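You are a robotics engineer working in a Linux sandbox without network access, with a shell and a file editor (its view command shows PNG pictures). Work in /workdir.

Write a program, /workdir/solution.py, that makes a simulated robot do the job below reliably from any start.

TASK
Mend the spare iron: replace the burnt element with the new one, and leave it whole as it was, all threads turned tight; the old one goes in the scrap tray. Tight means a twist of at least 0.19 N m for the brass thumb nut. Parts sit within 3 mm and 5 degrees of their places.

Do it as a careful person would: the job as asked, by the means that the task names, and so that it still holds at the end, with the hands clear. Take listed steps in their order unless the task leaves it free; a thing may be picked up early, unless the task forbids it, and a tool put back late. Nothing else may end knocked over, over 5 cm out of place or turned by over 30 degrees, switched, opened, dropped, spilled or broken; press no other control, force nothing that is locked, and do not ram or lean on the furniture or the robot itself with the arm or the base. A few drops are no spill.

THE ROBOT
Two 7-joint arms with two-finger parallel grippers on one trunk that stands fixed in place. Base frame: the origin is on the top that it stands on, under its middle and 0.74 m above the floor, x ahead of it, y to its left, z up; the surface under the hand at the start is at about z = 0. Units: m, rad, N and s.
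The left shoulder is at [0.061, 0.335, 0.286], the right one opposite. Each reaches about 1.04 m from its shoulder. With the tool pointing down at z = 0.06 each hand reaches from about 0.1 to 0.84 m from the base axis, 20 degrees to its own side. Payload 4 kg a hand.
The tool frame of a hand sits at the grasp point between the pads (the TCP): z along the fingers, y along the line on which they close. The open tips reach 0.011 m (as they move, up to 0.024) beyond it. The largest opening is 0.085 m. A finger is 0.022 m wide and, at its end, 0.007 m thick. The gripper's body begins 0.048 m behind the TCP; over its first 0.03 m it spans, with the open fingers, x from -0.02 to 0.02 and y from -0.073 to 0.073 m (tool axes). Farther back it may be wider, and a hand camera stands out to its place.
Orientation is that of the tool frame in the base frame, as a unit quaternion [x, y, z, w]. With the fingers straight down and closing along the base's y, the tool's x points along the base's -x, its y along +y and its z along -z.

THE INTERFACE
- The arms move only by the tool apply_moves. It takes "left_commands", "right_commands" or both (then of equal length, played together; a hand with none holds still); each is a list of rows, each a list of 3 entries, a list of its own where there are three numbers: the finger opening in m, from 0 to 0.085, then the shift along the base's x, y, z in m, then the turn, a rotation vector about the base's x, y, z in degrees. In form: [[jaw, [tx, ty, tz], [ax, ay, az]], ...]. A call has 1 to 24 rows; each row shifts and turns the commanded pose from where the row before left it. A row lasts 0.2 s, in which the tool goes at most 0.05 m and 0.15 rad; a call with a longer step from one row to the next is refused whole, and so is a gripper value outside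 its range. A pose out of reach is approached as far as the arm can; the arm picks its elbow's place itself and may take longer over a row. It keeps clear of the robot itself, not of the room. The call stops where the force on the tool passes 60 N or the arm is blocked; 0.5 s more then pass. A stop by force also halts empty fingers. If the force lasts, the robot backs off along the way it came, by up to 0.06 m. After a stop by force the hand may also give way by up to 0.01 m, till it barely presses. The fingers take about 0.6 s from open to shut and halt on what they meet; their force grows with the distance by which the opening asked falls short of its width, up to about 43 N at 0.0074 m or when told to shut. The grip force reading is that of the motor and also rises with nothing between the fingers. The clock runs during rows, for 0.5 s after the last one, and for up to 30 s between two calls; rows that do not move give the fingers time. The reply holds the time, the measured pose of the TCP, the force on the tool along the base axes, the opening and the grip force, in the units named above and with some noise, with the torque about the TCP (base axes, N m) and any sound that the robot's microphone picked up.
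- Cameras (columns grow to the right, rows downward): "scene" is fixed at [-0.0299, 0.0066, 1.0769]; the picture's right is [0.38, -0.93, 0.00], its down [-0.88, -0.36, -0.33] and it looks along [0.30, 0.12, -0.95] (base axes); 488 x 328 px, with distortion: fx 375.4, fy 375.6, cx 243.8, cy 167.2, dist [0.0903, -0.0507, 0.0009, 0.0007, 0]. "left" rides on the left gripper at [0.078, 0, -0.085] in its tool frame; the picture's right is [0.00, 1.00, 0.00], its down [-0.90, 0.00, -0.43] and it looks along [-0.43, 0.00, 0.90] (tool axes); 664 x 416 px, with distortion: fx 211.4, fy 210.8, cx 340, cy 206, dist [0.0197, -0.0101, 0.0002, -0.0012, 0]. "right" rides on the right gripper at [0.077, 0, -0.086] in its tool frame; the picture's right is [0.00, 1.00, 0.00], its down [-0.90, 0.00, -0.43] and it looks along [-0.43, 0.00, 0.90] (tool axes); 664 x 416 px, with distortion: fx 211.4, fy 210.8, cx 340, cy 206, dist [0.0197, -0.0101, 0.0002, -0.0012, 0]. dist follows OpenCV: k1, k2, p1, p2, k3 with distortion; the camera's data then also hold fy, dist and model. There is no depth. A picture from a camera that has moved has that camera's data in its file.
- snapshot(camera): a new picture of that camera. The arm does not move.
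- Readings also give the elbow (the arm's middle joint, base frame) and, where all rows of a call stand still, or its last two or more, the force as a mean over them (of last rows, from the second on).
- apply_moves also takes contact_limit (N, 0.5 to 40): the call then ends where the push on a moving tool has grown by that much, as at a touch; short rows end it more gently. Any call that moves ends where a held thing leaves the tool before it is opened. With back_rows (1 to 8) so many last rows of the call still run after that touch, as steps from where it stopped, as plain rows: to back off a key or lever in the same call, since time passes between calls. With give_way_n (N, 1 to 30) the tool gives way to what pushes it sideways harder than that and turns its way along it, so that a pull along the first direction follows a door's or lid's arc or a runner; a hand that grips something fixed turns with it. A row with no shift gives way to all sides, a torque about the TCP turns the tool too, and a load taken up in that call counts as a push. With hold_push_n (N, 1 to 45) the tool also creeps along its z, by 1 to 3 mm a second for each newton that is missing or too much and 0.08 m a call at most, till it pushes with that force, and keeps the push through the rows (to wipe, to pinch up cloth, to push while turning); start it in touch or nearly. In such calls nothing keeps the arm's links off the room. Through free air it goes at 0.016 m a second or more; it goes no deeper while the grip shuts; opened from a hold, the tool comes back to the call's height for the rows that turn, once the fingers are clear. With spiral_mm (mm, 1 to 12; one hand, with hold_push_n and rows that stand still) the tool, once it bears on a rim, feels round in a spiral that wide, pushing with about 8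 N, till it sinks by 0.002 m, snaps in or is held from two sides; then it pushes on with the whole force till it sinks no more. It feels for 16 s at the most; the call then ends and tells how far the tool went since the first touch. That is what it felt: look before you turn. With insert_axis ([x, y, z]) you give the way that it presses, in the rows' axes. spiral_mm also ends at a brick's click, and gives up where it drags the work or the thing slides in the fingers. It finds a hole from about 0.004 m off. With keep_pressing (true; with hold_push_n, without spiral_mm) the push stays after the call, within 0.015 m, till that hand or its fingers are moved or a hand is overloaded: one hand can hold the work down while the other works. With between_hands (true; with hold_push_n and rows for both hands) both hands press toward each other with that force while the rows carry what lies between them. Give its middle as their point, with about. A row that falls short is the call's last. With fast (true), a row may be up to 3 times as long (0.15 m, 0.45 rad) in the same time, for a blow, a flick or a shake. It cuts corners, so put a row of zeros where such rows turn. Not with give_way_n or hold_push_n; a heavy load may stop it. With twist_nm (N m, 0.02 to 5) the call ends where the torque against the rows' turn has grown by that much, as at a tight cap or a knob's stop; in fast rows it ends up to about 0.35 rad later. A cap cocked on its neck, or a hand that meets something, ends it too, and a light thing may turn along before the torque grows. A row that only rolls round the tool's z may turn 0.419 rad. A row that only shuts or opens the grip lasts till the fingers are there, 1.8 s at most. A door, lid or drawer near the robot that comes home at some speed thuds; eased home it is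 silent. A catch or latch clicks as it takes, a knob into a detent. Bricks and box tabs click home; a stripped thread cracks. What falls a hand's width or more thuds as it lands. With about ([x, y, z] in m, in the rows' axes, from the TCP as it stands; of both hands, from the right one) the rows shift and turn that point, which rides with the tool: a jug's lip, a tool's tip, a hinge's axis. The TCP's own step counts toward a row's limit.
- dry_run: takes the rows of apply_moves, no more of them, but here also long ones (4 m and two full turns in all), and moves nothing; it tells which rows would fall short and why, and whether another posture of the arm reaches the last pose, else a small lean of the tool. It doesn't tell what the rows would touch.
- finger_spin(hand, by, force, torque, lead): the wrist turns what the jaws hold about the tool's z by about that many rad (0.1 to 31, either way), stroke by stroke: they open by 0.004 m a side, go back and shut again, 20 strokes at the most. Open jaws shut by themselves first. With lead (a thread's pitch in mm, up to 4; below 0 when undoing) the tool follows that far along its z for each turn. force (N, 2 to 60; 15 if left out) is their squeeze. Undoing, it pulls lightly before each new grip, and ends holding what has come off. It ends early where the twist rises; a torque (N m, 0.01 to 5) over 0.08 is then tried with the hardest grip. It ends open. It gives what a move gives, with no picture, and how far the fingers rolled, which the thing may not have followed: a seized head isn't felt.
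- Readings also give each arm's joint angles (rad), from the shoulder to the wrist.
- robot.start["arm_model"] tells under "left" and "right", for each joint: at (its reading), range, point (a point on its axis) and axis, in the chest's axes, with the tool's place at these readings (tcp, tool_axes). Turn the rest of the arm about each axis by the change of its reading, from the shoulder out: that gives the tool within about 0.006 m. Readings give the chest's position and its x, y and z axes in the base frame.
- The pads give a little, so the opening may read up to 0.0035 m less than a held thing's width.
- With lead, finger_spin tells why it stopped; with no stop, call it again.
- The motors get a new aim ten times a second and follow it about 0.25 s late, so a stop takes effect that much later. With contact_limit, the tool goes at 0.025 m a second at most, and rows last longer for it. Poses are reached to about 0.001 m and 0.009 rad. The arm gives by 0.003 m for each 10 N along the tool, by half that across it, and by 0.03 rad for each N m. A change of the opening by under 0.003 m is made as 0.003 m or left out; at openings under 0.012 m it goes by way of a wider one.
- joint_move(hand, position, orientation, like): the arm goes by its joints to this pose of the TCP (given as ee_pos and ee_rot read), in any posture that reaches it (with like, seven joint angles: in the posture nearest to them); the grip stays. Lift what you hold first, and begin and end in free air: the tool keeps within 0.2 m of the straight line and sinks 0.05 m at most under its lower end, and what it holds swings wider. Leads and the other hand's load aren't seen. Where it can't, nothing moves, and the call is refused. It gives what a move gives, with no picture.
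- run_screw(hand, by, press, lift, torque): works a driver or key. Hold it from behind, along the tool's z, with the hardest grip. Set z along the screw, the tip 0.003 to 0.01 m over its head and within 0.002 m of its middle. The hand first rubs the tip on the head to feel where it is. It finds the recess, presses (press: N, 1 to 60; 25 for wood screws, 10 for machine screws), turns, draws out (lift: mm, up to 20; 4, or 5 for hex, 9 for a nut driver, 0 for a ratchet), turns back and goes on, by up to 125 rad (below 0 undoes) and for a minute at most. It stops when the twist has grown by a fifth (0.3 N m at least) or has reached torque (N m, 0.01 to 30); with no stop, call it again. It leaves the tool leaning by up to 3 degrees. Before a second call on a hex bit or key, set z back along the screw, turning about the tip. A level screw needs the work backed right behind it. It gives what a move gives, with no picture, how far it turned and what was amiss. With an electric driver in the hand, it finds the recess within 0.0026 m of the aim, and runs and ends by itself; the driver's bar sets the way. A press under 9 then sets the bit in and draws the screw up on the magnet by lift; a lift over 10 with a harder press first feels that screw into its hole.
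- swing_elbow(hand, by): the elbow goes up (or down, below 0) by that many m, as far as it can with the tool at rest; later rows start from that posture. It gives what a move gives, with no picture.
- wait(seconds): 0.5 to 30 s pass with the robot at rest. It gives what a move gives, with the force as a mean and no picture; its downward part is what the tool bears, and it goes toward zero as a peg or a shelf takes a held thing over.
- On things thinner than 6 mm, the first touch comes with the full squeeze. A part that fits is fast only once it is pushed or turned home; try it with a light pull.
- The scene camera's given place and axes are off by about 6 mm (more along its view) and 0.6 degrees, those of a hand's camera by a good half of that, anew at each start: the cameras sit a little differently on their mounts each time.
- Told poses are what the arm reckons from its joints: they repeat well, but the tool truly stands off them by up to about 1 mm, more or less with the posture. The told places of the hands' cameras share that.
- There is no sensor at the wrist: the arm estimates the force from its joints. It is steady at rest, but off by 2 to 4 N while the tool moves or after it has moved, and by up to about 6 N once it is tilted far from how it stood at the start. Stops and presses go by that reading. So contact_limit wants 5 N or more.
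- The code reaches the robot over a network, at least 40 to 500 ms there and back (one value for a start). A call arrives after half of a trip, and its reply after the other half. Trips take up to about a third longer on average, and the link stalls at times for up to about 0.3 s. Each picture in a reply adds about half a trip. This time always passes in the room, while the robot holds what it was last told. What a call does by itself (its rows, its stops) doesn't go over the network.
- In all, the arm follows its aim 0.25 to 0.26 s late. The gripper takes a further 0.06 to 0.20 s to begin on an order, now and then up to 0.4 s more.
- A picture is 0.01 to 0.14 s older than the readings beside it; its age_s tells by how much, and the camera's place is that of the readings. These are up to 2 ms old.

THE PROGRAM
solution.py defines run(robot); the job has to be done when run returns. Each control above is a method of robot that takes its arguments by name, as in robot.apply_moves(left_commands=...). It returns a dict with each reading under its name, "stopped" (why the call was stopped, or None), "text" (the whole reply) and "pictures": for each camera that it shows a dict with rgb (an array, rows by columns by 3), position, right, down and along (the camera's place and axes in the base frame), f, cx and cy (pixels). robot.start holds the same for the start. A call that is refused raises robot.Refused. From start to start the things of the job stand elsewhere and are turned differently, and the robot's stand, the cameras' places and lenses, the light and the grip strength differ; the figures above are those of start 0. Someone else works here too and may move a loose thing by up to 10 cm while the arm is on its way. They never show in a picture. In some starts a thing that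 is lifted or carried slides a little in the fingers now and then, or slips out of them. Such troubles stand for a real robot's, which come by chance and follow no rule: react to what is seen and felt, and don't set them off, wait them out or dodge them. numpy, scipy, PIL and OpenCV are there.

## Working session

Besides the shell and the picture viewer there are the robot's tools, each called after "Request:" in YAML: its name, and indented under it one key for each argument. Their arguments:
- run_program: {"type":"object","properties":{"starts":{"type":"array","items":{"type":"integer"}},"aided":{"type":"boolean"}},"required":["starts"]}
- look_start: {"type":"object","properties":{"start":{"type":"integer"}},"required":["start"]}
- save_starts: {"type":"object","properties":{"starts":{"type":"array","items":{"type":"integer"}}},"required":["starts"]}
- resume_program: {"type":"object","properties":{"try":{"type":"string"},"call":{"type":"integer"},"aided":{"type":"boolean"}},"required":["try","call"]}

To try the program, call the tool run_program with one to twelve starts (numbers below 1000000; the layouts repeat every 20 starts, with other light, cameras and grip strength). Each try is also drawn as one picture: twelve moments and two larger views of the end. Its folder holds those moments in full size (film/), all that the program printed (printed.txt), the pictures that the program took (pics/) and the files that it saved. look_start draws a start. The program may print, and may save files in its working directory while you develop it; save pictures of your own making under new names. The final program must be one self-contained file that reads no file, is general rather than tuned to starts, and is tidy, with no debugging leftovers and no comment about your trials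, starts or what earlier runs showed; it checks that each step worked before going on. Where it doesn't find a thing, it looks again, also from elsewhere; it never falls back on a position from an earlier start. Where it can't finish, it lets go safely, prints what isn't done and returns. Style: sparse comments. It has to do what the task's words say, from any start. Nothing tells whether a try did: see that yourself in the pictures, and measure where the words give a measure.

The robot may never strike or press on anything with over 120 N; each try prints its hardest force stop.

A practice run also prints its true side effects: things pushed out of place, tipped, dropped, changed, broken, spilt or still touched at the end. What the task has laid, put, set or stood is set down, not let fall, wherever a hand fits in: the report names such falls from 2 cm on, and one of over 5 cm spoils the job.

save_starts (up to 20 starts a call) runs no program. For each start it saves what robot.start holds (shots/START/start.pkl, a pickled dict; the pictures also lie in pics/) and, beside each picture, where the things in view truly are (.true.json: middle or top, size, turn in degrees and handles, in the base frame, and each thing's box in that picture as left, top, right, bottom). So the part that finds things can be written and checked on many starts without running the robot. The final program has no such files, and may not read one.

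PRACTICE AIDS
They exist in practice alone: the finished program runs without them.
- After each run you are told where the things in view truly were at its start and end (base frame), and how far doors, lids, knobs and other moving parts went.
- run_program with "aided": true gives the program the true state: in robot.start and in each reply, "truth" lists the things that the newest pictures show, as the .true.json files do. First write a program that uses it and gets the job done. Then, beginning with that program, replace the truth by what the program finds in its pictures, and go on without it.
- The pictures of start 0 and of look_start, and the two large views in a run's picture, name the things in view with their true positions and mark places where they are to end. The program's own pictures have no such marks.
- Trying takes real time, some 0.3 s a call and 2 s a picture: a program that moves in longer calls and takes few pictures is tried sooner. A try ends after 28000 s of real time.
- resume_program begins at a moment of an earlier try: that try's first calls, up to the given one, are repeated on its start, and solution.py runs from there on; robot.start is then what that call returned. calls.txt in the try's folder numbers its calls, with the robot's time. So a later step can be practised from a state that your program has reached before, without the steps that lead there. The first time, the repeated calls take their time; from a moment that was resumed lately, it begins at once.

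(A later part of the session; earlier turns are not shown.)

```bash
cd /workdir && cat src/f_bench.py
```

```text
# ---------------------------------------------------------------- the bench

LOOKOUTS = [(0.35, 0.33), (0.35, -0.33), (0.33, 0.1), (0.33, -0.1), (0.26, -0.6), (0.26, 0.6)]
MAP_MIDDLE, MAP_REACH, MAP_STEP = np.array([0.3, 0.0, 0.0]), 0.7, 0.002
DETOURS = np.random.default_rng(0).normal(size=(300, 2, 4)) * np.linspace(0, [[0.1, 0.1, 0, 90]] * 2, 300)


def cell(points):
    """The rows and columns of points in the table's map."""
    index = ((np.asarray(points)[..., :2] - MAP_MIDDLE[:2] + MAP_REACH) / MAP_STEP).round().astype(int)
    index = index.clip(0, round(2 * MAP_REACH / MAP_STEP))
    return index[..., 1], index[..., 0]


def paint(image, points, value):
    cv2.fillConvexPoly(image, cv2.convexHull(np.stack(cell(points)[::-1], 1).astype(np.int32)), value)


def distances(image):
    return cv2.distanceTransform(image.astype(np.uint8), cv2.DIST_L2, 5) * MAP_STEP


def apart(part, a, b):
    """The farthest that a point of the part lies between two poses."""
    if part in NUTS:
        return np.linalg.norm(a.p - b.p)
    return np.linalg.norm(a.at(part.footprint) - b.at(part.footprint), axis=1).max()


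class Bench:
    """Knows where things are, and moves them."""

    def __init__(self, robot):
        self.arms = [Arm(robot, 'left'), Arm(robot, 'right')]
        self.busy = None
        self.where = {}
        self.iron = None
        self.table = np.ones((cell([9, 9])[0] + 1,) * 2, np.uint8)

    def use(self, arm):
        other, self.busy = self.busy, arm
        if other not in (None, arm):
            self.travel(other, hand_at([0.26, other.sign * 0.66, 0.24], other.sign * 60 - 180))
        return arm

    def heights(self, held):
        """A map of how high things stand. What is neither table nor known is taken to rise steeply."""
        image = np.minimum(0.3, 3 * distances(1 - self.table))
        image[:, :cell(MAP_MIDDLE + 0.1)[1]] = 0
        bodies = [body for part, pose in self.where.items() if part is not held for body in part.at(pose)]
        bodies += [base * [1, 1, 0] + prism(circle(0, 0, 60), 0, 400) for base in [UP] + [a.shoulder for a in self.arms]]
        if self.iron:
            bodies.append(self.iron.at(SOLE_BODY))
        for body in sorted(bodies, key=lambda body: body[:, 2].max()):
            paint(image, body, body[:, 2].max())
        return image

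    def travel(self, arm, target):
        """Takes the hand and its load over everything to the target; a load stays as low as is safe."""
        if near(arm.aim.at_height(0), target.at_height(0), 0.02, 20):
            return arm.go(target)
        corners, levels = HAND_CORNERS, [TRAVEL_HEIGHT]
        if arm.load:
            corners = np.vstack([corners, arm.hold.at(arm.load.spots)])
            levels = max(-(corners @ end.R[2]).min() for end in (arm.aim, target)) + np.array([0.085, 0.12, 0.15])
        heights = cv2.dilate(self.heights(arm.load), disc(0.025 / MAP_STEP))
        best = np.inf, None, None
        for detour, level in itertools.product(DETOURS, levels):
            places, turns = arm.route(target, level, detour)
            points = places[:, None] + corners @ turns.inv().as_matrix()
            depth = (heights[cell(points)] + 0.012 - points[..., 2]).clip(0).max(1).sum()
            if depth < 0.9 * best[0]:
                best = depth, places, turns
            if depth < 0.01:
                break
        path = [arm.aim] + rows_along(*best[1:])
        arm.glide([pose for a, b in zip(path, path[1:]) for pose in line(a, b)])
        arm.raise_elbow()
        if not near(arm.pose, target, 0.002, 1.5):
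            arm.go(target)

    def lookouts(self, point):
        """Views of the table from over a point, then from one place after another."""
        for x, y in [point[:2], *sorted(LOOKOUTS, key=lambda spot: np.hypot(*(point[:2] - spot)))]:
            arm = self.use(min(self.arms, key=lambda arm: abs(y - arm.shoulder[1]) - 0.3 * (arm is self.busy)))
            arm.grip(WIDE_OPEN)
            self.travel(arm, arm.eased(hand_at([np.clip(x, 0.2, 0.36), y, 0.2], 180)))
            yield arm.look()

    def survey(self):
        views = {}
        for arm in self.arms:
            arm.unfold(hand_at([0.38, arm.sign * 0.35, 0.25], 180))
            views[arm] = [arm.look()]
        self.busy = self.arms[0]
        seen = [view for own in views.values() for view in own]
        more = self.lookouts(MAP_MIDDLE)
        while not (found := candidates(seen, MAT, 0, MAP_MIDDLE, 0.35, range(0, 180, 4))):
            seen.append(next(more, None))
            if seen[-1] is None:
                raise Trouble('the mat is nowhere to be seen')
        self.where = {MAT: found[0][0]}
        for arm in self.arms[::-1]:
            self.calibrate(self.use(arm), views[arm])
        self.iron = self.iron_on(self.where[MAT], views[self.busy][1:], COVER.shape, COVER.seat)
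        if self.iron is None:
            raise Trouble('the iron is not on its mat')
        for part in (BURNT, PLATE, COVER, *NUTS):
            self.where[part] = self.home(part)
        seen = [view for own in views.values() for view in own]
        for part in (TRAY, NEW):
            if not self.pick_out(part, seen):
                self.search(part)
        self.map_table(seen)

    def calibrate(self, arm, views):
        for _ in range(3):
            mat = self.where[MAT]
            for shift, yaw, tilt in (((0, -0.02, 0.18), -90, 0), ((0.05, 0, 0.19), 180, 20), ((0, 0.03, 0.18), 95, 0)):
                self.travel(arm, arm.eased(hand_at(mat.p + shift, yaw, tilt)))
                views.append(arm.look())
            found = candidates(views[-3:], MAT, 0, mat.p, 0.15, range(0, 180, 2))
            if found:
                mount, self.where[MAT], met = calibrate(views, found[0][0])
                if met > 120:
                    arm.mount = mount
                    return
            del views[1:]
        raise Trouble(f'the {arm.side} camera does not make out the mat')

    @staticmethod
    def iron_on(mat, views, shape, z):
        best = max((settle(views, shape, mat @ Pose([0, 0, 0], yaw=yaw) @ Pose([-0.103, 0, z]), FLAT) for yaw in (0, 180)),
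                   key=lambda result: result[1])
        return best[0].level(SOLE_TOP) if best[1] > 0.45 else None

    def find_iron(self):
        shape, z = (COVER.shape, COVER.seat) if self.on_iron(COVER) else (SOLE, SOLE_TOP)
        for view in self.lookouts(self.where[MAT].p):
            result = settle([view], shape, self.iron.at_height(z), FLAT)
            if sure(result):
                return self.move_iron(result[0])
            for mat, _ in candidates([view], MAT, 0, self.where[MAT].p, 0.2, range(0, 180, 2))[:1]:
                iron = self.iron_on(settle([view], MAT.shape, mat, FLAT)[0], [view], shape, z)
                if iron:
                    return self.move_iron(iron)
        raise Trouble('the iron is nowhere to be seen')

    def move_iron(self, pose):
        """Brings the iron's pose up to date, and with it that of all that is on it."""
        pose = pose.level(SOLE_TOP)
        for part in [part for part in self.where if part is MAT or part is not TRAY and self.on_iron(part)]:
            self.where[part] = pose @ self.iron.inv() @ self.where[part]
        self.iron = pose

    def home(self, part):
        """The part's place on the iron."""
        hole = HOLES[NUTS.index(part)] if part in NUTS else HOLES[0]
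        return (self.iron @ Pose(hole)).at_height(part.seat)

    def on_iron(self, part):
        return apart(part, self.where[part], self.home(part)) < 0.012

    def hide(self, views, parts):
        bodies = [body for part in parts for body in part.at(self.where[part], 0.008)]
        return [view.without(bodies) for view in views]

    def map_table(self, views):
        """Marks where the table is, bare or under the known things."""
        bare = colour_map(self.hide(views, self.where), 'bare', 0, MAP_MIDDLE, MAP_REACH, MAP_STEP)[0]
        table = (bare > 0.1).astype(np.uint8)
        for part, pose in self.where.items():
            paint(table, part.at(pose, 0.015)[0], 1)
        table = cv2.morphologyEx(cv2.medianBlur(table, 5), cv2.MORPH_OPEN, disc(0.015 / MAP_STEP))
        regions = cv2.connectedComponents(table)[1]
        self.table = (regions == regions[cell(self.where[MAT].p)]).astype(np.uint8)

    def pick_out(self, part, views):
        """Looks for the part all over these views."""
        def clarity(view):
            points = pose.at(part.shape.points)
            return view.shows(view.project(points)).mean() ** 2 / np.linalg.norm(points.mean(0) - view.camera.p)

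        others = [other for other in self.where if other not in (part, MAT) and (part not in NUTS or other in NUTS)
                  and (other is not TRAY or part is not BURNT)]
        yaws = [0] if part in NUTS else range(0, 180 if part is TRAY else 360, 4)
        results = []
        for z in (0.005, part.seat) if part in NUTS else (0,):
            for pose, score in candidates(self.hide(views, others), part, z, MAP_MIDDLE, 0.6, yaws):
                view = max(views, key=clarity)
                result = self.match(part, [view], pose) if score > 0.35 else (pose, 0, 0)
                if sure(result) and result[2] > 0.35 and not self.mistaken(part, result[0], view):
                    results.append((score + result[1], result[0]))
                    if score + result[1] > 1.4:
                        break
        if results:
            self.where[part] = max(results, key=lambda result: result[0])[1]
        return bool(results)

    @staticmethod
    def mistaken(part, pose, view):
        """Whether what lies there has the colour of the other element."""
        if part not in (BURNT, NEW):
            return False
        scorched = colour_map([view], 'scorched', pose.p[2], pose.at(part.middle), 0.025, 0.002)[0].mean()
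        return scorched < -0.5 if part is BURNT else scorched > 0.5

    def search(self, part):
        views = []
        for view in self.lookouts(self.where[part].at(part.middle) if part in self.where else MAP_MIDDLE):
            views.append(view)
            if self.pick_out(part, views):
                return
        raise Trouble(f'the {part.name} is nowhere to be seen')

    def free_spot(self, part, arm, grip, wish):
        """The place nearest to the wish where the part and the hand have room."""
        heights = self.heights(part)
        low, tall = (distances((heights < limit) & (self.table > 0)) for limit in (0.001, 0.05))
        ticks = np.arange(-0.5, 0.5, 0.005)
        shifts = np.array([(x, y, 0) for x in ticks for y in ticks if abs(x) < 0.3])
        shifts = shifts[np.argsort(np.linalg.norm(shifts, axis=1))]
        for turn in (0, 45, -45, 90, -90, 180):
            place = wish @ Pose(part.middle, yaw=turn) @ Pose(-part.middle)
            hand = place @ grip
            room = low[cell(place.at(part.spots) + shifts[:, None])].min(1) > 0.015
            room &= (low[cell(hand.p + shifts)] > 0.04) & (tall[cell(hand.p + shifts)] > 0.06)
            room &= tall[cell(hand.at([0.085, 0, -0.085]) + shifts)] > 0.04
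            for shift in shifts[room]:
                if arm.comfort(hand.moved(shift), hand.moved(shift + 0.06 * UP)) > 0.3:
                    return place.moved(shift)
        raise Trouble(f'there is no room for the {part.name}')

    def plan(self, part, targets, turns=(0,), tilts=(0,)):
        """The arm, grip and target that make the easiest way from where the part lies."""
        def merit(option):
            arm, turn, tilt, target = option
            ends = [pose @ grip_on(part, turn, tilt) for pose in (self.where[part], target)]
            comfort = arm.comfort(*ends, *(end.moved(0.055 * UP) for end in ends))
            return (min(comfort, 0.5) + 0.1 * comfort - 0.012 * abs(tilt) - 0.02 * bool(turn) + 0.03 * (arm is self.busy)
                    - (comfort < 0.05))

        best = max(itertools.product(self.arms, turns, tilts, targets), key=merit)
        return (best[0], grip_on(part, *best[1:3]), best[3]) if merit(best) > -0.7 else None

    @staticmethod
    def match(part, views, pose):
        """Fits the part as lying flat, or else as leaning on something. Returns what fit does."""
        result = settle(views, part.shape, pose, UPRIGHT if part in NUTS else LEVEL)
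        if 0.25 < result[1] < 0.7 and part not in NUTS:
            loose = settle(views, part.shape, pose, LOOSE)
            result = loose if loose[1] > result[1] + 0.12 else result
        pose = result[0] if result[0].tilt > 2 else result[0].level(result[0].at(part.grip * [1, 1, 0])[2])
        return pose, *result[1:]

    def refit(self, part, views):
        """Brings the part's pose up to date. Returns how far it has moved, or None if it is not there."""
        before = self.where[part]
        result = self.match(part, views, before)
        if not sure(result):
            return None
        self.where[part] = result[0]
        return apart(part, before, result[0])

    def take(self, arm, part, grip):
        """Grips the part. Returns False if it has turned up somewhere else instead."""
        self.use(arm).grip(part.width + 0.022)
        for height in (0.05, 0.0):
            for _ in range(3):
                target = (self.where[part] @ grip).moved(height * UP)
                if height:
                    self.travel(arm, target)
                elif arm.feel(target) > 0.003:
                    arm.rise(0.05)
                    raise Trouble(f'something is in the way of the {part.name}')
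                moved = self.refit(part, [arm.look()])
                if moved is None or moved > 0.008:
                    arm.rise(0.05 - height)
                    if moved is None:
                        self.search(part)
                    return False
                if moved < 0.004 if height else near(arm.pose, self.where[part] @ grip, 0.0015, 1):
                    break
        arm.grip(0)
        if abs(arm.width - part.width) > 0.004:
            self.release(arm, part)
            raise Trouble(f'the fingers missed the {part.name}')
        arm.load, arm.hold, arm.origin = part, grip.inv(), self.where[part]
        return True

    def check_hold(self, arm):
        """Measures how the part sits in the fingers. Returns its pose."""
        arm.check_load()
        part = arm.load
        spread = (2, 2, 2, 0.5, 0.5, 0.01) if part in NUTS else (3, 2, 2, 3 if part is COVER else 0.1, 3, 1)
        result = settle([arm.look()], part.held, arm.pose @ arm.hold, spread, 0.003)
        if not sure(result):
            raise Trouble(f'the {part.name} is not where the fingers should hold it')
        arm.hold = arm.pose.inv() @ result[0]
        self.where[part] = result[0]
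        return result[0]

    def lift(self, arm):
        """Lifts the load straight up, clear of the studs."""
        part, start = arm.load, arm.aim
        covers = part is PLATE and self.on_iron(part)
        height = max(0.04, STUD_TOP + 0.015 - self.where[part].p[2]) if self.where[part].p[2] > 0.015 else 0.04
        if arm.feel(start.moved(0.015 * UP), 20) > 0.003:
            self.put_back(arm, start)
            raise Trouble(f'the {part.name} is stuck')
        if covers and self.element_clings(arm):
            self.put_back(arm, start)
            raise Trouble(f'the element clings to the {part.name}')
        arm.rise(height - 0.015, 0.008)
        self.check_hold(arm)

    def element_clings(self, arm):
        """Whether the element's block, seen through the plate's window, has come up with the plate."""
        view, plate = arm.look(), arm.pose @ arm.hold
        stayed, followed = (fit([view], BLOCK, plate.at_height(z), (1, 1, 1, 0.01, 0.01, 0.01), (4, 3, 2, 2))[1]
                            for z in (SOLE_TOP, plate.p[2] - 0.003))
        return followed > max(stayed + 0.1, 0.6)

    def put_back(self, arm, start):
        arm.feel(start)
        self.release(arm, arm.load)

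    def release(self, arm, part):
        if arm.load:
            self.where[part], arm.load = arm.pose @ arm.hold, None
        arm.grip(part.width + (0.007 if part in NUTS else 0.014))
        arm.rise(0.05)

    def carry(self, arm, target, height):
        """Brings the load to this height over the target pose and measures the hold there."""
        self.travel(arm, self.hand_for(arm, target, height))
        self.check_hold(arm)

    @staticmethod
    def hand_for(arm, target, height=0.0):
        return (target @ arm.hold.inv()).moved(height * UP)

    def set_down(self, arm, target):
        part = arm.load
        self.carry(arm, target, 0.04)
        arm.go(self.hand_for(arm, target, 0.037))
        if arm.feel(self.hand_for(arm, target, -0.001)) > 0.005:
            paint(self.table, part.at(target)[0], 0)
            raise Trouble(f'something lies where the {part.name} was to go')
        self.release(arm, part)
        self.where[part] = target
        if self.refit(part, [arm.look()]) is None:
            self.search(part)
```

```bash
cd /workdir && cat src/g_job.py; cat dev/tail.py; cat build.py
```

```text
# ---------------------------------------------------------------- the job

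STROKE = 270
TILTS = range(-20, 31, 5)
TRIAL_SHIFTS = [(0, 0), (0, 0), (0, 1), (0, -1), (1, 0), (-1, 0), (1, 1), (-1, -1), (1, -1), (-1, 1)]


class Job(Bench):
    def steps(self):
        return [('look over the bench', self.survey, ()),
                *((f'take the {nut.name} off', self.unscrew, (nut,)) for nut in NUTS),
                *((f'take the {part.name} off', self.take_off, (part,)) for part in (COVER, PLATE)),
                ('put the burnt element in the scrap tray', self.scrap, ()),
                *((f'fit the {part.name}', self.put_on, (part,)) for part in (NEW, PLATE, COVER)),
                *((f'screw the {nut.name} on tight', self.screw_on, (nut,)) for nut in NUTS)]

    def aside(self, part):
        """Where the part had best wait: the nuts on the mat beside the nose, the large parts behind the iron."""
        spot = {NUTS[0]: (0.228, 0.05), NUTS[1]: (0.228, -0.05), COVER: (-0.125, 0.15), PLATE: (0.135, 0.145)}
        return (self.iron @ Pose([*spot.get(part, (0.3, 0.0)), 0])).level(MAT_TOP if part in NUTS else 0)

    def fetch(self, part, targets):
        """Picks the part up in a way that suits one of the targets. Returns the arm and that target."""
        ways = ((0, 180), TILTS) if part in (BURNT, NEW) else ()
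        for _ in range(6):
            choice = self.plan(part, targets, *ways)
            direct = choice is not None
            if not direct:
                turns = (0, 90, 180, 270) if part in (BURNT, NEW) else (0, 180)
                choice = self.plan(part, [self.where[part]], turns, TILTS)
            if choice is None:
                raise Trouble(f'the {part.name} is out of reach')
            arm, grip, target = choice
            if self.take(arm, part, grip):
                self.lift(arm)
                if direct:
                    return arm, target
                self.put_aside(arm)
        raise Trouble(f'the {part.name} could not be picked up')

    def put_aside(self, arm):
        part = arm.load
        wish = self.aside(part)
        if part in NUTS:
            return self.set_down(arm, Pose(wish.p, yaw=(hand_at(wish.p, 180) @ arm.hold).yaw))
        self.set_down(arm, self.free_spot(part, arm, arm.hold.inv(), wish))

    def take_off(self, part):
        arm, _ = self.fetch(part, [self.aside(part)])
        self.put_aside(arm)

    @staticmethod
    def look_past(arm):
        return arm.look().without(arm.load.at(arm.pose @ arm.hold, 0.004))

    def scrap(self):
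        def places():
            return [self.where[TRAY].at_height(TRAY_FLOOR) @ Pose([0, 0, 0], yaw=yaw) @ Pose(-BURNT.middle)
                    for yaw in (0, 180)]

        if self.refit(TRAY, [next(self.lookouts(self.where[TRAY].p))]) is None:
            self.search(TRAY)
        arm, target = self.fetch(BURNT, places())
        self.travel(arm, self.hand_for(arm, target, 0.05))
        view = self.look_past(arm)
        if self.refit(TRAY, [view]) is None:
            self.travel(arm, arm.eased(arm.aim.at_height(TRAVEL_HEIGHT).moved([0.08, 0, 0])))
            if not self.pick_out(TRAY, [view, self.look_past(arm)]):
                raise Trouble('the scrap tray has gone')
        self.set_down(arm, min(places(), key=lambda place: gap(place, target)[1]))
        inside = self.where[TRAY].inv().at(self.where[BURNT].at(BURNT.footprint))
        if np.any(abs(inside).max(0) > (0.132, 0.0695, 0.01)):
            raise Trouble('the burnt element does not lie flat in the tray')

    def sight_iron(self, arm):
        """Measures the soleplate from either side, past the load."""
        hand = self.hand_for(arm, self.iron.at_height(STUD_TOP + 0.018))
        self.travel(arm, hand)
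        views = []
        for side in (-1, 1):
            arm.go(arm.eased(hand.moved(self.iron.R @ [0, side * 0.065, 0])))
            views.append(self.look_past(arm))
        arm.go(hand)
        pose, met, shown = settle(views, SOLE, self.iron, LEVEL)
        if met < 0.55 or shown < 0.12:
            raise Trouble('the soleplate is not where it was')
        self.move_iron(pose)

    def put_on(self, part):
        arm, _ = self.fetch(part, [self.home(part)])
        self.sight_iron(arm)
        self.thread_on(arm, part)
        if arm.feel(self.hand_for(arm, self.home(part), -0.001), 12) > 0.004:
            raise Trouble(f'the {part.name} does not go down')
        self.release(arm, part)
        self.where[part] = self.home(part)
        moved = self.refit(part, [arm.look()])
        if moved is None or moved > 0.003:
            raise Trouble(f'the {part.name} does not sit in its place')

    def thread_on(self, arm, part):
        """Lowers the part until both studs are in its holes."""
        tips = self.iron.at_height(STUD_TOP - part.entry)
        missed = np.array([True, True])
        for along, across in TRIAL_SHIFTS:
            heel, nose = 0.0012 * across * missed
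            target = tips @ Pose([0.0012 * along, heel, 0], yaw=np.degrees((nose - heel) / HOLES[1, 0]))
            self.check_hold(arm)
            arm.go(self.hand_for(arm, target, 0.006), 0.01)
            self.check_hold(arm)
            arm.go(self.hand_for(arm, target, 0.003))
            arm.feel(self.hand_for(arm, target, -0.008), 6)
            missed = self.check_hold(arm).at(HOLES)[:, 2] > tips.p[2] - 0.004
            if not missed.any():
                return
            arm.rise(0.016, 0.005)
        raise Trouble(f'the {part.name} does not go onto the studs')

    def nut_arm(self, *points):
        return max(self.arms, key=lambda arm: 0.05 * (arm is self.busy) + arm.comfort(
            *(arm.rolled(point + height * UP, 0) for point in points for height in (TIPS, 0.08))))

    def over_nut(self, arm, nut, roll, height=0.0):
        point = self.where[nut].p.clip([-1, -1, nut.seat], 1)
        return arm.rolled(point + (nut.grip[2] + TIPS + height) * UP, roll)

    def fit_nut(self, nut, views):
        result = settle(views, nut.shape, self.where[nut], UPRIGHT, 0.002)
        if result[1] < 0.45:
            raise Trouble(f'the {nut.name} is not on its stud')
        self.where[nut] = result[0]
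        return result[0].p[2]

    def close_in(self, arm, nut, way):
        """Brings the open fingers round a nut on its stud."""
        self.use(arm).grip(nut.width + 0.01)
        self.travel(arm, self.over_nut(arm, nut, -way * 40, 0.06))
        view = arm.look()
        arm.spin(-way * (STROKE / 2 - 40))
        self.fit_nut(nut, [view, arm.look()])
        arm.go(self.over_nut(arm, nut, -way * STROKE / 2, 0.02))
        if arm.feel(self.over_nut(arm, nut, -way * STROKE / 2)) > 0.003:
            arm.rise(0.05)
            raise Trouble(f'something is in the way of the {nut.name}')

    def regrip(self, arm, nut, way):
        """Rolls the open hand back for a stroke. Returns the nut's height.

        The hand keeps its place unless the nut is well off it: following every reading would drag the iron along.
        """
        arm.grip(nut.width + 0.007)
        back = -way * STROKE / 2 - arm.roll(arm.aim)
        if abs(back) > 15:
            arm.spin(back)
        height = self.fit_nut(nut, [arm.look()])
        shift = self.over_nut(arm, nut, 0).p - arm.aim.p
        shift[:2] *= np.hypot(*shift[:2]) > 0.0025
        if np.linalg.norm(shift) > 0.001:
            arm.go(arm.aim.moved(shift))
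        return height

    def unscrew(self, nut):
        if not self.on_iron(nut):
            return
        arm = self.nut_arm(self.home(nut).p, self.aside(nut).p)
        self.close_in(arm, nut, 1)
        first = height = self.regrip(arm, nut, 1)
        for count in range(20):
            arm.grip(0 if height < first + 0.001 else nut.width - 0.003)
            arm.spin(STROKE)
            if count >= 8 and self.comes_off(arm):
                break
            height = self.regrip(arm, nut, 1)
        else:
            raise Trouble(f'the {nut.name} does not come off')
        arm.load, arm.hold, arm.origin = nut, grip_on(nut).inv(), self.where[nut]
        self.lift(arm)
        self.put_aside(arm)

    @staticmethod
    def comes_off(arm):
        """Pulls lightly at the nut."""
        arm.grip(0)
        before, weight = arm.pose, arm.weigh()
        arm.rise(0.003)
        if weight - arm.weigh() < 4 and arm.pose.p[2] - before.p[2] > 0.002:
            return True
        arm.rise(-0.003)
        return False

    def fetch_nut(self, nut):
        """Finds the stud, then picks up the nut with the same arm."""
        for _ in range(5):
            arm = self.use(self.nut_arm(self.home(nut).p, self.where[nut].p))
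            arm.grip(WIDE_OPEN)
            self.travel(arm, arm.eased(arm.rolled(self.home(nut).p, STROKE / 2).at_height(0.17)))
            if self.refit(COVER, [arm.look()]) is None:
                raise Trouble('the cover cannot be made out')
            self.move_iron(self.where[COVER])
            self.where[COVER] = self.home(COVER)
            self.where[nut] = Pose(self.where[nut].p, yaw=180)
            if self.take(arm, nut, grip_on(nut)):
                self.lift(arm)
                return arm
        raise Trouble(f'the {nut.name} could not be picked up')

    def start_nut(self, arm, nut):
        """Sets the held nut on its stud."""
        stud = self.home(nut).p
        for _ in range(4):
            target = Pose([*stud[:2], STUD_TOP], yaw=(arm.rolled(stud, STROKE / 2) @ arm.hold).yaw)
            self.carry(arm, target, 0.03)
            arm.go(self.hand_for(arm, target, 0.004), 0.015)
            arm.feel(self.hand_for(arm, target.at_height(THREAD_TOP - 0.0005)), 6)
            if self.check_hold(arm).p[2] > THREAD_TOP + 0.002:
                arm.follow([arm.aim] * 2, hold_push_n=6, spiral_mm=3)
                arm.aim = arm.pose
            if self.check_hold(arm).p[2] < THREAD_TOP + 0.002:
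                return
            arm.rise(0.02)
        raise Trouble(f'the {nut.name} does not go onto its stud')

    def screw_on(self, nut):
        if self.on_iron(nut):
            arm = self.nut_arm(self.home(nut).p)
            self.close_in(arm, nut, -1)
        else:
            arm = self.fetch_nut(nut)
            self.start_nut(arm, nut)
            arm.spin(-STROKE)
            pose = self.check_hold(arm)
            self.where[nut], arm.load = pose.level(pose.p[2]), None
        height = np.inf
        for count in range(24):
            last, height = height, self.regrip(arm, nut, -1)
            stalled = last - height < 0.0003
            if stalled and height < nut.seat + 0.003:
                if self.tighten(arm, nut):
                    return self.release(arm, nut)
            else:
                arm.grip(nut.width - 0.003)
                if stalled or not count:
                    arm.rise(-0.001)
                arm.spin(-STROKE)
        raise Trouble(f'the {nut.name} does not get tight')

    @staticmethod
    def tighten(arm, nut):
        """Turns the nut with the hardest grip. Returns whether it then resists the twist asked for."""
        arm.grip(0)
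        arm.spin(-90)
        arm.grip(nut.width + 0.007)
        stopped = arm.call('finger_spin', hand=arm.side, by=1.0, torque=0.22, lead=1)
        arm.jaw = arm.width
        return 'rose' in (stopped or '')

    def free_hands(self):
        """Sets down whatever is held and takes the hand up."""
        arm = self.busy
        if arm is None:
            return
        if arm.load:
            try:
                arm.check_load()
                arm.rise(max(0.0, STUD_TOP + 0.015 - (arm.pose @ arm.hold).p[2]), 0.008)
                self.put_aside(arm)
            except Trouble:
                self.give_up_load(arm)
        arm.grip(max(arm.jaw, min(arm.width + 0.008, WIDE_OPEN)))
        arm.rise(max(0.0, TRAVEL_HEIGHT - arm.aim.p[2]))

    def give_up_load(self, arm):
        """Lowers a load that cannot be made out until it touches, and lets it go."""
        part = arm.load
        if part and arm.width > part.width - 0.008:
            spot = self.free_spot(part, arm, arm.hold.inv(), (arm.pose @ arm.hold).level(0))
            self.travel(arm, self.hand_for(arm, spot, 0.06))
            arm.feel(self.hand_for(arm, spot))
            self.release(arm, part)
        elif part:
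            self.where[part], arm.load = arm.origin, None

    def recover(self):
        self.free_hands()
        if self.iron:
            self.find_iron()


def attempt(job, name, step, arguments, tries=4):
    for count in range(tries):
        try:
            if count:
                job.recover()
            step(*arguments)
            return True
        except Trouble as trouble:
            print(f'Trying to {name}: {trouble}.')
    return False


def run(robot):
    job = Job(robot)
    steps = job.steps()
    for index, (name, step, arguments) in enumerate(steps):
        if not attempt(job, name, step, arguments):
            print('Not done:', '; '.join(name for name, _, _ in steps[index:]))
            break
    else:
        print('The iron is mended.')
    attempt(job, 'take the hands away', job.free_hands, ())


# ======== development only
import pickle, sys, time, traceback, os
np.set_printoptions(suppress=True, linewidth=220, precision=4)
LOG = open('log.txt', 'w', buffering=1)
DEV = dict(calls=0, t=0.0, n=0, truth=None, depth=0, reply=None)
def log(*a): print('%4d %6.1f ' % (DEV['calls'], DEV['t']) + '  ' * DEV['depth'], *a, file=LOG)
def ps(p):
    if isinstance(p, Pose): return '(%.1f %.1f %.1f y%.2f t%.2f)' % (*p.p * 1000, p.yaw, p.tilt)
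    if isinstance(p, Part): return p.name
    if isinstance(p, Arm): return p.side
    if isinstance(p, View): return 'v%s' % p.n
    if isinstance(p, (list, tuple)): return '[' + ' '.join(ps(x) for x in p[:6]) + ']'
    if isinstance(p, (float, np.floating)): return '%.4f' % p
    if isinstance(p, Shape): return SHAPES.get(id(p), 'shape')
    return str(p)
PARTS = [MAT, TRAY, BURNT, NEW, PLATE, COVER, *NUTS]
SHAPES = {id(p.shape): p.name for p in PARTS}; SHAPES[id(COVER.held)] = 'cover held'; SHAPES[id(SOLE)] = 'sole'
class Proxy:
    def __init__(self, robot): self._r = robot; self.start = robot.start; self.Refused = robot.Refused
    def __getattr__(self, name):
        def call(**kw):
            DEV['calls'] += 1
            try: r = getattr(self._r, name)(**kw)
            except self.Refused as e: log('REFUSED', name, e); raise
            DEV['t'] = r.get('time', DEV['t']); DEV['truth'] = r.get('truth') or DEV['truth']; DEV['reply'] = r
            extra = [l for l in r.get('text', '').split('\n') if l and not l.startswith(('left_', 'right_', 'chest', 'time', 'pictures', 'truth')) and 'joints allow' not in l]
            if name != 'snapshot' and (extra or name != 'apply_moves'): log('!!', name, {k: v for k, v in kw.items() if 'comm' not in k and k not in ('position', 'like', 'orientation')}, ' | '.join(extra)[:330])
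            return r
        return call
_look = Arm.look
def look(self):
    picture = self.robot.snapshot(camera=self.side)['pictures'][self.side]
    v = View(picture, self.pose, self.width, self.mount); DEV['n'] += 1; v.n = DEV['n']
    pic = dict(picture); pic['rgb'] = cv2.imencode('.png', picture['rgb'])[1]
    pickle.dump(dict(pic=pic, p=self.pose.p, R=self.pose.R, w=self.width, q=self.joints, side=self.side, mount=self.mount, truth=DEV['truth']), open('v%03d.pkl' % v.n, 'wb'))
    log('look', v.n, self.side, ps(self.pose), 'w %.4f' % self.width, 'F', self.force.round(1))
    return v
Arm.look = look
def traced(owner, name, enter=True):
    f = getattr(owner, name) if owner else globals()[name]
    def g(*a, **k):
        args = ' '.join(ps(x) for x in (a[1:] if owner in (Bench, Job) else a))
        if enter: log(name, args)
        DEV['depth'] += 1
        try: r = f(*a, **k)
        finally: DEV['depth'] -= 1
        if not enter: log(name, args, '->', ps(r))
        return r
    if owner: setattr(owner, name, g)
    else: globals()[name] = g
for n in 'calibrate search take lift release set_down find_iron'.split(): traced(Bench, n)
for n in 'pick_out free_spot plan element_clings'.split(): traced(Bench, n, False)
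for n in 'sight_iron thread_on start_nut put_aside free_hands give_up_load'.split(): traced(Job, n)
traced(Arm, 'feel', False); traced(Arm, 'weigh', False); traced(None, 'calibrate', False)
_go, _spin, _travel = Arm.go, Arm.spin, Bench.travel
def go(self, target, step=0.04):
    _go(self, target, step); log('go', ps(target), 'err (%.1f %.1f %.1f a%.1f)' % (*(self.pose.p - target.p) * 1e3, gap(self.pose, target)[1]), 'F', self.force.round(0))
def spin(self, d):
    b = self.pose; _spin(self, d); log('spin %.0f' % d, 'got %.1f' % wrap(self.pose.yaw - b.yaw - d), 'drift', ((self.pose.p - b.p) * 1e3).round(1), 'F', self.force.round(0), 'T', DEV['reply'][self.side + '_ft_torque'], 'w', self.width)
_route, _rows_along, ROUTES = Arm.route, rows_along, []
def route(self, *a):
    r = _route(self, *a); ROUTES.append((a[1], r[0], self)); return r
def rows_along(places, turns):
    r = _rows_along(places, turns); k = [i for i, x in enumerate(ROUTES) if x[1] is places][0]; loc = sys._getframe(1).f_locals
    if len(ROUTES) > 3 or ROUTES[k][2].load: log('route', ROUTES[k][2].side, '%.3f' % ROUTES[k][0], k, 'of', len(ROUTES), 'rows', len(r), 'cost %.3f' % loc['best'][0])
    del ROUTES[:]; return r
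Arm.go, Arm.spin, Arm.route = go, spin, route
_settle = settle
def settle(views, shape, pose, spread, nudge=0.004):
    r = _settle(views, shape, pose, spread, nudge); d = pose.inv() @ r[0]
    log('settle', ps(views), ps(shape), ps(r[0]), 'd', (d.p * 1e3).round(1), np.degrees(rotvec(d.R)).round(2), 'met %.2f vis %.2f' % r[1:])
    FITS.append(([v.n for v in views], ps(shape), r[0].p, r[0].R, r[1], r[2])); pickle.dump(FITS, open('fits.pkl', 'wb'))
    return r
FITS = []
def state(job):
    P = lambda p: (p.p.tolist(), p.R.tolist())
    return dict(where={p.name: P(v) for p, v in job.where.items()}, iron=P(job.iron), table=cv2.imencode('.png', job.table)[1].tobytes(), busy=job.arms.index(job.busy), mounts=[a.mount.tolist() for a in job.arms], jaws=[a.jaw for a in job.arms], calls=DEV['calls'])
_attempt = attempt
def attempt(job, name, step, arguments, tries=4):
    names = [s[0] for s in job.steps()]; k = names.index(name) if name in names else 99
    if k < FIRST or LAST < k < 99: return True
    if STATE and k == FIRST:
        P = lambda p: Pose(p[0], np.array(p[1]))
        job.where = {p: P(STATE['where'][p.name]) for p in PARTS if p.name in STATE['where']}; job.iron = P(STATE['iron'])
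        job.table = cv2.imdecode(np.frombuffer(STATE['table'], np.uint8), 0); job.busy = job.arms[STATE['busy']]; DEV['calls'] = STATE['calls']
        for a, m, j in zip(job.arms, STATE['mounts'], STATE['jaws']): a.mount, a.jaw = np.array(m), j
    if job.iron is not None: pickle.dump(state(job), open('state%d.pkl' % k, 'wb'))
    log('=====', k, name)
    def logged(*a):
        try: step(*a)
        except Trouble as t: log('TROUBLE', t); raise
    ok = _attempt(job, name, logged, arguments, min(tries, TRIES))
    for t in DEV['truth'] or []:
        if 'foot_top_z' in t and 'leaflet' not in t['name']: log('   T', t['name'], t['centre'], t['yaw'], t['tilt'])
    if k == LAST or not ok: print('step', k, 'ok' if ok else 'FAILED', 't', DEV['t'], 'calls', DEV['calls'])
    return ok
_run = run
def run(robot):
    p = Proxy(robot)
    if STATE:
        p.start = dict(robot.start); p.start.update(robot.wait(seconds=0.5)); STATE['calls'] += 1
        p.start.setdefault('arm_model', ARM_MODEL)
    try: _run(p)
    except Exception: log(traceback.format_exc()); print(traceback.format_exc()[-900:])
"""python build.py final | dev [last=N] [tries=N] [resume=RUN:STEP]"""
import sys, glob, pickle
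src = ''.join(open(f).read() for f in sorted(glob.glob('/workdir/src/*.py')))
if sys.argv[1] == 'dev':
    o = dict(a.split('=') for a in sys.argv[2:]); state, first = None, 0
    if 'resume' in o:
        run, first = o['resume'].split(':'); d = glob.glob(f'/workdir/runs/{run}*')[0]
        state = pickle.load(open(f'{d}/state{first}.pkl', 'rb')); print(d, 'call', state['calls'])
    model = {k: {'point': v['point']} for k, v in pickle.load(open('/workdir/shots/0/start.pkl', 'rb'))['arm_model'].items()}
    src += open('/workdir/dev/tail.py').read() + f"FIRST, LAST, TRIES = {first}, {o.get('last', 10)}, {o.get('tries', 4)}\nSTATE = {state!r}\nARM_MODEL = {model!r}\n"
    if 'extra' in o: src += open(o['extra']).read()
compile(src, 'solution.py', 'exec'); open('/workdir/solution.py', 'w').write(src); print(src.count('\n'), 'lines')
```

```bash
cd /workdir && python build.py dev tries=3 && python -c "
import os; os.chdir('/tmp'); exec(open('/workdir/solution.py').read()); print('ok')" && ls runs | tail -3 && df -h /workdir | tail -1 && du -sh runs
```

```text
1532 lines
ok
023_start2
023_start7
023_start9
/dev/vda        252G  2.5G   79G   4% /
1007M	runs
```

Request:
run_program:
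  starts: [0,2,9,10,12,13,14,15]
  aided: true

```text
start 0: the program ran to its end; ended at 939 s after 494 calls; force stops 0; side effects: none; picture: runs/024_start0/film.png
truly, at the start (base frame, m): new element middle [0.344, -0.241, 0.012], turned -9.0 degrees; iron cover middle [0.28, 0.072, 0.072], turned -90.0 degrees; brass thumb nut middle [0.28, 0.173, 0.064], turned -90.0 degrees; brass thumb nut middle [0.28, -0.008, 0.064], turned -90.0 degrees; scrap tray top [0.261, 0.416, 0.004], turned -71.0 degrees; iron leaflet middle [0.615, 0.121, 0.133], turned -92.0 degrees; scrap tray middle [0.261, 0.416, 0.014], turned -71.0 degrees; rubber service mat middle [0.28, 0.07, 0.005], turned -90.0 degrees; soleplate middle [0.28, 0.072, 0.038], turned -90.0 degrees
truly, at the end (base frame, m): iron cover middle [0.279, 0.073, 0.072], turned -90.0 degrees; brass thumb nut middle [0.28, 0.173, 0.064], turned 156.0 degrees; brass thumb nut middle [0.278, -0.008, 0.064], turned 145.0 degrees; burnt element middle [0.262, 0.416, 0.016], turned 109.0 degrees; scrap tray top [0.261, 0.416, 0.004], turned -71.0 degrees; rubber service mat middle [0.28, 0.07, 0.005], turned -90.0 degrees; soleplate middle [0.279, 0.072, 0.038], turned -90.0 degrees; scrap tray middle [0.261, 0.416, 0.014], turned -71.0 degrees; iron leaflet middle [0.615, 0.121, 0.133], turned -92.0 degrees
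step 10 ok t 936.4 calls 492
The iron is mended.

start 2: the program ran to its end; ended at 841 s after 470 calls; force stops 0; side effects: none; picture: runs/024_start2/film.png
truly, at the start (base frame, m): new element middle [0.224, -0.479, 0.012], turned -149.0 degrees; iron cover middle [0.23, -0.128, 0.072], turned -90.0 degrees; brass thumb nut middle [0.23, -0.027, 0.064], turned -90.0 degrees; brass thumb nut middle [0.23, -0.208, 0.064], turned -90.0 degrees; scrap tray top [0.266, 0.213, 0.004], turned -104.0 degrees; iron leaflet middle [0.574, -0.162, 0.133], turned -90.0 degrees; soleplate middle [0.23, -0.128, 0.038], turned -90.0 degrees; rubber service mat middle [0.23, -0.13, 0.005], turned -90.0 degrees
truly, at the end (base frame, m): iron cover middle [0.228, -0.128, 0.072], turned -90.0 degrees; brass thumb nut middle [0.228, -0.027, 0.064], turned 145.0 degrees; brass thumb nut middle [0.228, -0.208, 0.064], turned 138.0 degrees; burnt element middle [0.267, 0.212, 0.016], turned -104.0 degrees; scrap tray top [0.266, 0.213, 0.004], turned -104.0 degrees; rubber service mat middle [0.229, -0.13, 0.005], turned -90.0 degrees; soleplate middle [0.228, -0.128, 0.038], turned -90.0 degrees; striped t-shirt middle [0.168, -0.861, 0.032], its own corners (two of the hem, then the upper outer ends) [[0.089, -0.865, 0.001], [0.161, -0.857, 0.001], [0.217, -0.959, 0.001], [0.113, -0.784, 0.001]], the middle of its top edge [0.252, -0.883, 0.005], 20% lying open; iron leaflet middle [0.574, -0.162, 0.133], turned -90.0 degrees
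step 10 ok t 838.7 calls 468
The iron is mended.

start 9: the program ran to its end; ended at 1000 s after 520 calls; force stops 0; side effects: none; picture: runs/024_start9/film.png
truly, at the start (base frame, m): new element middle [0.318, -0.365, 0.012], turned -45.0 degrees; iron cover middle [0.28, -0.078, 0.072], turned -90.0 degrees; brass thumb nut middle [0.28, 0.023, 0.064], turned -90.0 degrees; brass thumb nut middle [0.28, -0.158, 0.064], turned -90.0 degrees; scrap tray top [0.311, 0.262, 0.004], turned -82.0 degrees; iron leaflet middle [0.615, -0.101, 0.133], turned -87.0 degrees; scrap tray middle [0.311, 0.262, 0.014], turned -82.0 degrees; soleplate middle [0.28, -0.078, 0.038], turned -90.0 degrees; rubber service mat middle [0.28, -0.08, 0.005], turned -90.0 degrees
truly, at the end (base frame, m): iron cover middle [0.278, -0.079, 0.072], turned -90.0 degrees; brass thumb nut middle [0.279, 0.022, 0.064], turned 155.0 degrees; brass thumb nut middle [0.278, -0.159, 0.064], turned 143.0 degrees; burnt element middle [0.31, 0.263, 0.016], turned 98.0 degrees; scrap tray top [0.311, 0.262, 0.004], turned -82.0 degrees; rubber service mat middle [0.279, -0.08, 0.005], turned -90.0 degrees; soleplate middle [0.279, -0.08, 0.038], turned -90.0 degrees; striped t-shirt middle [0.218, -0.811, 0.032], its own corners (two of the hem, then the upper outer ends) [[0.139, -0.815, 0.001], [0.211, -0.807, 0.001], [0.268, -0.909, 0.001], [0.164, -0.734, 0.001]], the middle of its top edge [0.302, -0.833, 0.005], 20% lying open; iron leaflet middle [0.615, -0.101, 0.133], turned -87.0 degrees
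Trying to fit the pressure plate: the pressure plate does not go down.
step 10 ok t 997.1 calls 518
The iron is mended.

start 10: the program ran to its end; ended at 989 s after 478 calls; force stops 0; side effects: none; picture: runs/024_start10/film.png
truly, at the start (base frame, m): new element middle [0.255, -0.323, 0.012], turned -143.0 degrees; iron cover middle [0.28, -0.028, 0.072], turned -90.0 degrees; brass thumb nut middle [0.28, 0.073, 0.064], turned -90.0 degrees; brass thumb nut middle [0.28, -0.108, 0.064], turned -90.0 degrees; scrap tray top [0.269, 0.326, 0.004], turned -96.0 degrees; iron leaflet middle [0.626, -0.024, 0.133], turned -89.0 degrees; scrap tray middle [0.269, 0.326, 0.014], turned -96.0 degrees; soleplate middle [0.28, -0.028, 0.038], turned -90.0 degrees; rubber service mat middle [0.28, -0.03, 0.005], turned -90.0 degrees
truly, at the end (base frame, m): iron cover middle [0.278, -0.024, 0.072], turned -90.0 degrees; brass thumb nut middle [0.279, 0.077, 0.064], turned 158.0 degrees; brass thumb nut middle [0.278, -0.104, 0.064], turned 55.0 degrees; burnt element middle [0.27, 0.326, 0.016], turned 84.0 degrees; scrap tray top [0.269, 0.326, 0.004], turned -96.0 degrees; rubber service mat middle [0.28, -0.028, 0.005], turned -90.0 degrees; soleplate middle [0.279, -0.025, 0.038], turned -90.0 degrees; striped t-shirt middle [0.218, -0.761, 0.032], its own corners (two of the hem, then the upper outer ends) [[0.139, -0.765, 0.001], [0.211, -0.757, 0.001], [0.268, -0.859, 0.001], [0.164, -0.684, 0.001]], the middle of its top edge [0.302, -0.783, 0.005], 20% lying open; iron leaflet middle [0.626, -0.024, 0.133], turned -89.0 degrees
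step 10 ok t 986.0 calls 476
The iron is mended.

start 12: the program ran to its end; ended at 810 s after 514 calls; force stops 0; side effects: none; picture: runs/024_start12/film.png
truly, at the start (base frame, m): new element middle [0.308, -0.253, 0.012], turned -152.0 degrees; iron cover middle [0.28, 0.072, 0.072], turned -90.0 degrees; brass thumb nut middle [0.28, 0.173, 0.064], turned -90.0 degrees; brass thumb nut middle [0.28, -0.008, 0.064], turned -90.0 degrees; scrap tray top [0.28, 0.394, 0.004], turned -70.0 degrees; iron leaflet middle [0.617, 0.065, 0.133], turned -94.0 degrees; scrap tray middle [0.28, 0.394, 0.014], turned -70.0 degrees; rubber service mat middle [0.28, 0.07, 0.005], turned -90.0 degrees; soleplate middle [0.28, 0.072, 0.038], turned -90.0 degrees
truly, at the end (base frame, m): iron cover middle [0.28, 0.071, 0.072], turned -90.0 degrees; brass thumb nut middle [0.28, 0.172, 0.064], turned 156.0 degrees; brass thumb nut middle [0.23, -0.053, 0.016], turned -16.0 degrees; burnt element middle [0.28, 0.397, 0.016], turned 109.0 degrees; scrap tray top [0.28, 0.394, 0.004], turned -70.0 degrees; rubber service mat middle [0.28, 0.069, 0.005], turned -90.0 degrees; soleplate middle [0.28, 0.07, 0.038], turned -90.0 degrees; iron leaflet middle [0.617, 0.065, 0.133], turned -94.0 degrees; scrap tray middle [0.28, 0.394, 0.014], turned -70.0 degrees
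Trying to fit the pressure plate: the pressure plate does not go down.
Trying to fit the pressure plate: the pressure plate does not go down.
Trying to screw the nose nut on tight: the cover cannot be made out.
Trying to screw the nose nut on tight: the cover cannot be made out.
Trying to screw the nose nut on tight: the cover cannot be made out.
step 10 FAILED t 808.9 calls 513
Not done: screw the nose nut on tight

start 13: the program ran to its end; ended at 600 s after 383 calls; force stops 0; side effects: none; picture: runs/024_start13/film.png
truly, at the start (base frame, m): new element middle [0.309, -0.385, 0.012], turned -94.0 degrees; iron cover middle [0.28, -0.028, 0.072], turned -90.0 degrees; brass thumb nut middle [0.28, 0.073, 0.064], turned -90.0 degrees; brass thumb nut middle [0.28, -0.108, 0.064], turned -90.0 degrees; scrap tray top [0.309, 0.318, 0.004], turned -102.0 degrees; iron leaflet middle [0.626, 0.02, 0.133], turned -91.0 degrees; scrap tray middle [0.309, 0.318, 0.014], turned -102.0 degrees; soleplate middle [0.28, -0.028, 0.038], turned -90.0 degrees; rubber service mat middle [0.28, -0.03, 0.005], turned -90.0 degrees
truly, at the end (base frame, m): new element middle [0.281, -0.025, 0.033], turned -90.0 degrees; pressure plate middle [0.425, -0.158, 0.013], turned -90.0 degrees; iron cover middle [0.43, 0.096, 0.05], turned -90.0 degrees; brass thumb nut middle [0.329, -0.155, 0.016], turned 105.0 degrees; brass thumb nut middle [0.23, -0.155, 0.016], turned 104.0 degrees; burnt element middle [0.308, 0.318, 0.016], turned 78.0 degrees; scrap tray top [0.309, 0.318, 0.004], turned -102.0 degrees; rubber service mat middle [0.28, -0.03, 0.005], turned -90.0 degrees; soleplate middle [0.281, -0.028, 0.038], turned -90.0 degrees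; iron leaflet middle [0.626, 0.02, 0.133], turned -91.0 degrees; scrap tray middle [0.309, 0.318, 0.014], turned -102.0 degrees
Trying to fit the pressure plate: the pressure plate does not go down.
Trying to fit the pressure plate: the pressure plate does not go down.
Trying to fit the pressure plate: the pressure plate does not go down.
step 7 FAILED t 585.8 calls 372
Not done: fit the pressure plate; fit the cover; screw the heel nut on tight; screw the nose nut on tight

start 14: the program ran to its end; ended at 484 s after 245 calls; force stops 0; side effects: none; picture: runs/024_start14/film.png
truly, at the start (base frame, m): new element middle [0.309, -0.29, 0.012], turned -19.0 degrees; iron cover middle [0.28, 0.022, 0.072], turned -90.0 degrees; brass thumb nut middle [0.28, 0.123, 0.064], turned -90.0 degrees; brass thumb nut middle [0.28, -0.058, 0.064], turned -90.0 degrees; scrap tray top [0.269, 0.343, 0.004], turned -101.0 degrees; iron leaflet middle [0.618, -0.003, 0.133], turned -89.0 degrees; rubber service mat middle [0.28, 0.02, 0.005], turned -90.0 degrees; soleplate middle [0.28, 0.022, 0.038], turned -90.0 degrees; scrap tray middle [0.269, 0.343, 0.014], turned -101.0 degrees
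truly, at the end (base frame, m): new element middle [0.309, -0.29, 0.012], turned -19.0 degrees; iron cover middle [0.281, 0.022, 0.072], turned -90.0 degrees; brass thumb nut middle [0.33, -0.105, 0.016], turned -105.0 degrees; brass thumb nut middle [0.256, -0.094, 0.022], turned 98.0 degrees; scrap tray top [0.269, 0.343, 0.004], turned -101.0 degrees; rubber service mat middle [0.28, 0.02, 0.005], turned -90.0 degrees; soleplate middle [0.281, 0.022, 0.038], turned -90.0 degrees; striped t-shirt middle [0.218, -0.711, 0.032], its own corners (two of the hem, then the upper outer ends) [[0.139, -0.715, 0.001], [0.211, -0.707, 0.001], [0.268, -0.809, 0.001], [0.164, -0.634, 0.001]], the middle of its top edge [0.302, -0.733, 0.005], 20% lying open; iron leaflet middle [0.618, -0.003, 0.133], turned -89.0 degrees; scrap tray middle [0.269, 0.343, 0.014], turned -101.0 degrees
Trying to take the heel nut off: the heel nut slipped out of the fingers.
Trying to take the nose nut off: the nose nut slipped out of the fingers.
Trying to take the nose nut off: the nose nut is not on its stud.
Trying to take the nose nut off: the nose nut is not on its stud.
step 2 FAILED t 480.4 calls 243
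Not done: take the nose nut off; take the cover off; take the pressure plate off; put the burnt element in the scrap tray; fit the new element; fit the pressure plate; fit the cover; screw the heel nut on tight; screw the nose nut on tight

start 15: the program ran to its end; ended at 775 s after 461 calls; force stops 0; side effects: none; picture: runs/024_start15/film.png
truly, at the start (base frame, m): new element middle [0.3, -0.294, 0.012], turned -26.0 degrees; iron cover middle [0.28, -0.028, 0.072], turned -90.0 degrees; brass thumb nut middle [0.28, 0.073, 0.064], turned -90.0 degrees; brass thumb nut middle [0.28, -0.108, 0.064], turned -90.0 degrees; scrap tray top [0.318, 0.307, 0.004], turned -105.0 degrees; iron leaflet middle [0.62, -0.03, 0.133], turned -90.0 degrees; rubber service mat middle [0.28, -0.03, 0.005], turned -90.0 degrees; soleplate middle [0.28, -0.028, 0.038], turned -90.0 degrees; scrap tray middle [0.318, 0.307, 0.014], turned -105.0 degrees
truly, at the end (base frame, m): iron cover middle [0.281, -0.025, 0.072], turned -91.0 degrees; brass thumb nut middle [0.282, 0.076, 0.064], turned 161.0 degrees; brass thumb nut middle [0.28, -0.105, 0.064], turned 148.0 degrees; burnt element middle [0.319, 0.308, 0.016], turned -105.0 degrees; scrap tray top [0.318, 0.307, 0.004], turned -105.0 degrees; rubber service mat middle [0.28, -0.029, 0.005], turned -90.0 degrees; soleplate middle [0.281, -0.026, 0.038], turned -91.0 degrees; striped t-shirt middle [0.218, -0.761, 0.032], its own corners (two of the hem, then the upper outer ends) [[0.139, -0.765, 0.001], [0.211, -0.757, 0.001], [0.268, -0.859, 0.001], [0.164, -0.684, 0.001]], the middle of its top edge [0.302, -0.783, 0.005], 20% lying open; iron leaflet middle [0.62, -0.03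, 0.133], turned -90.0 degrees; scrap tray middle [0.318, 0.307, 0.014], turned -105.0 degrees
step 10 ok t 772.3 calls 459
The iron is mended.
```

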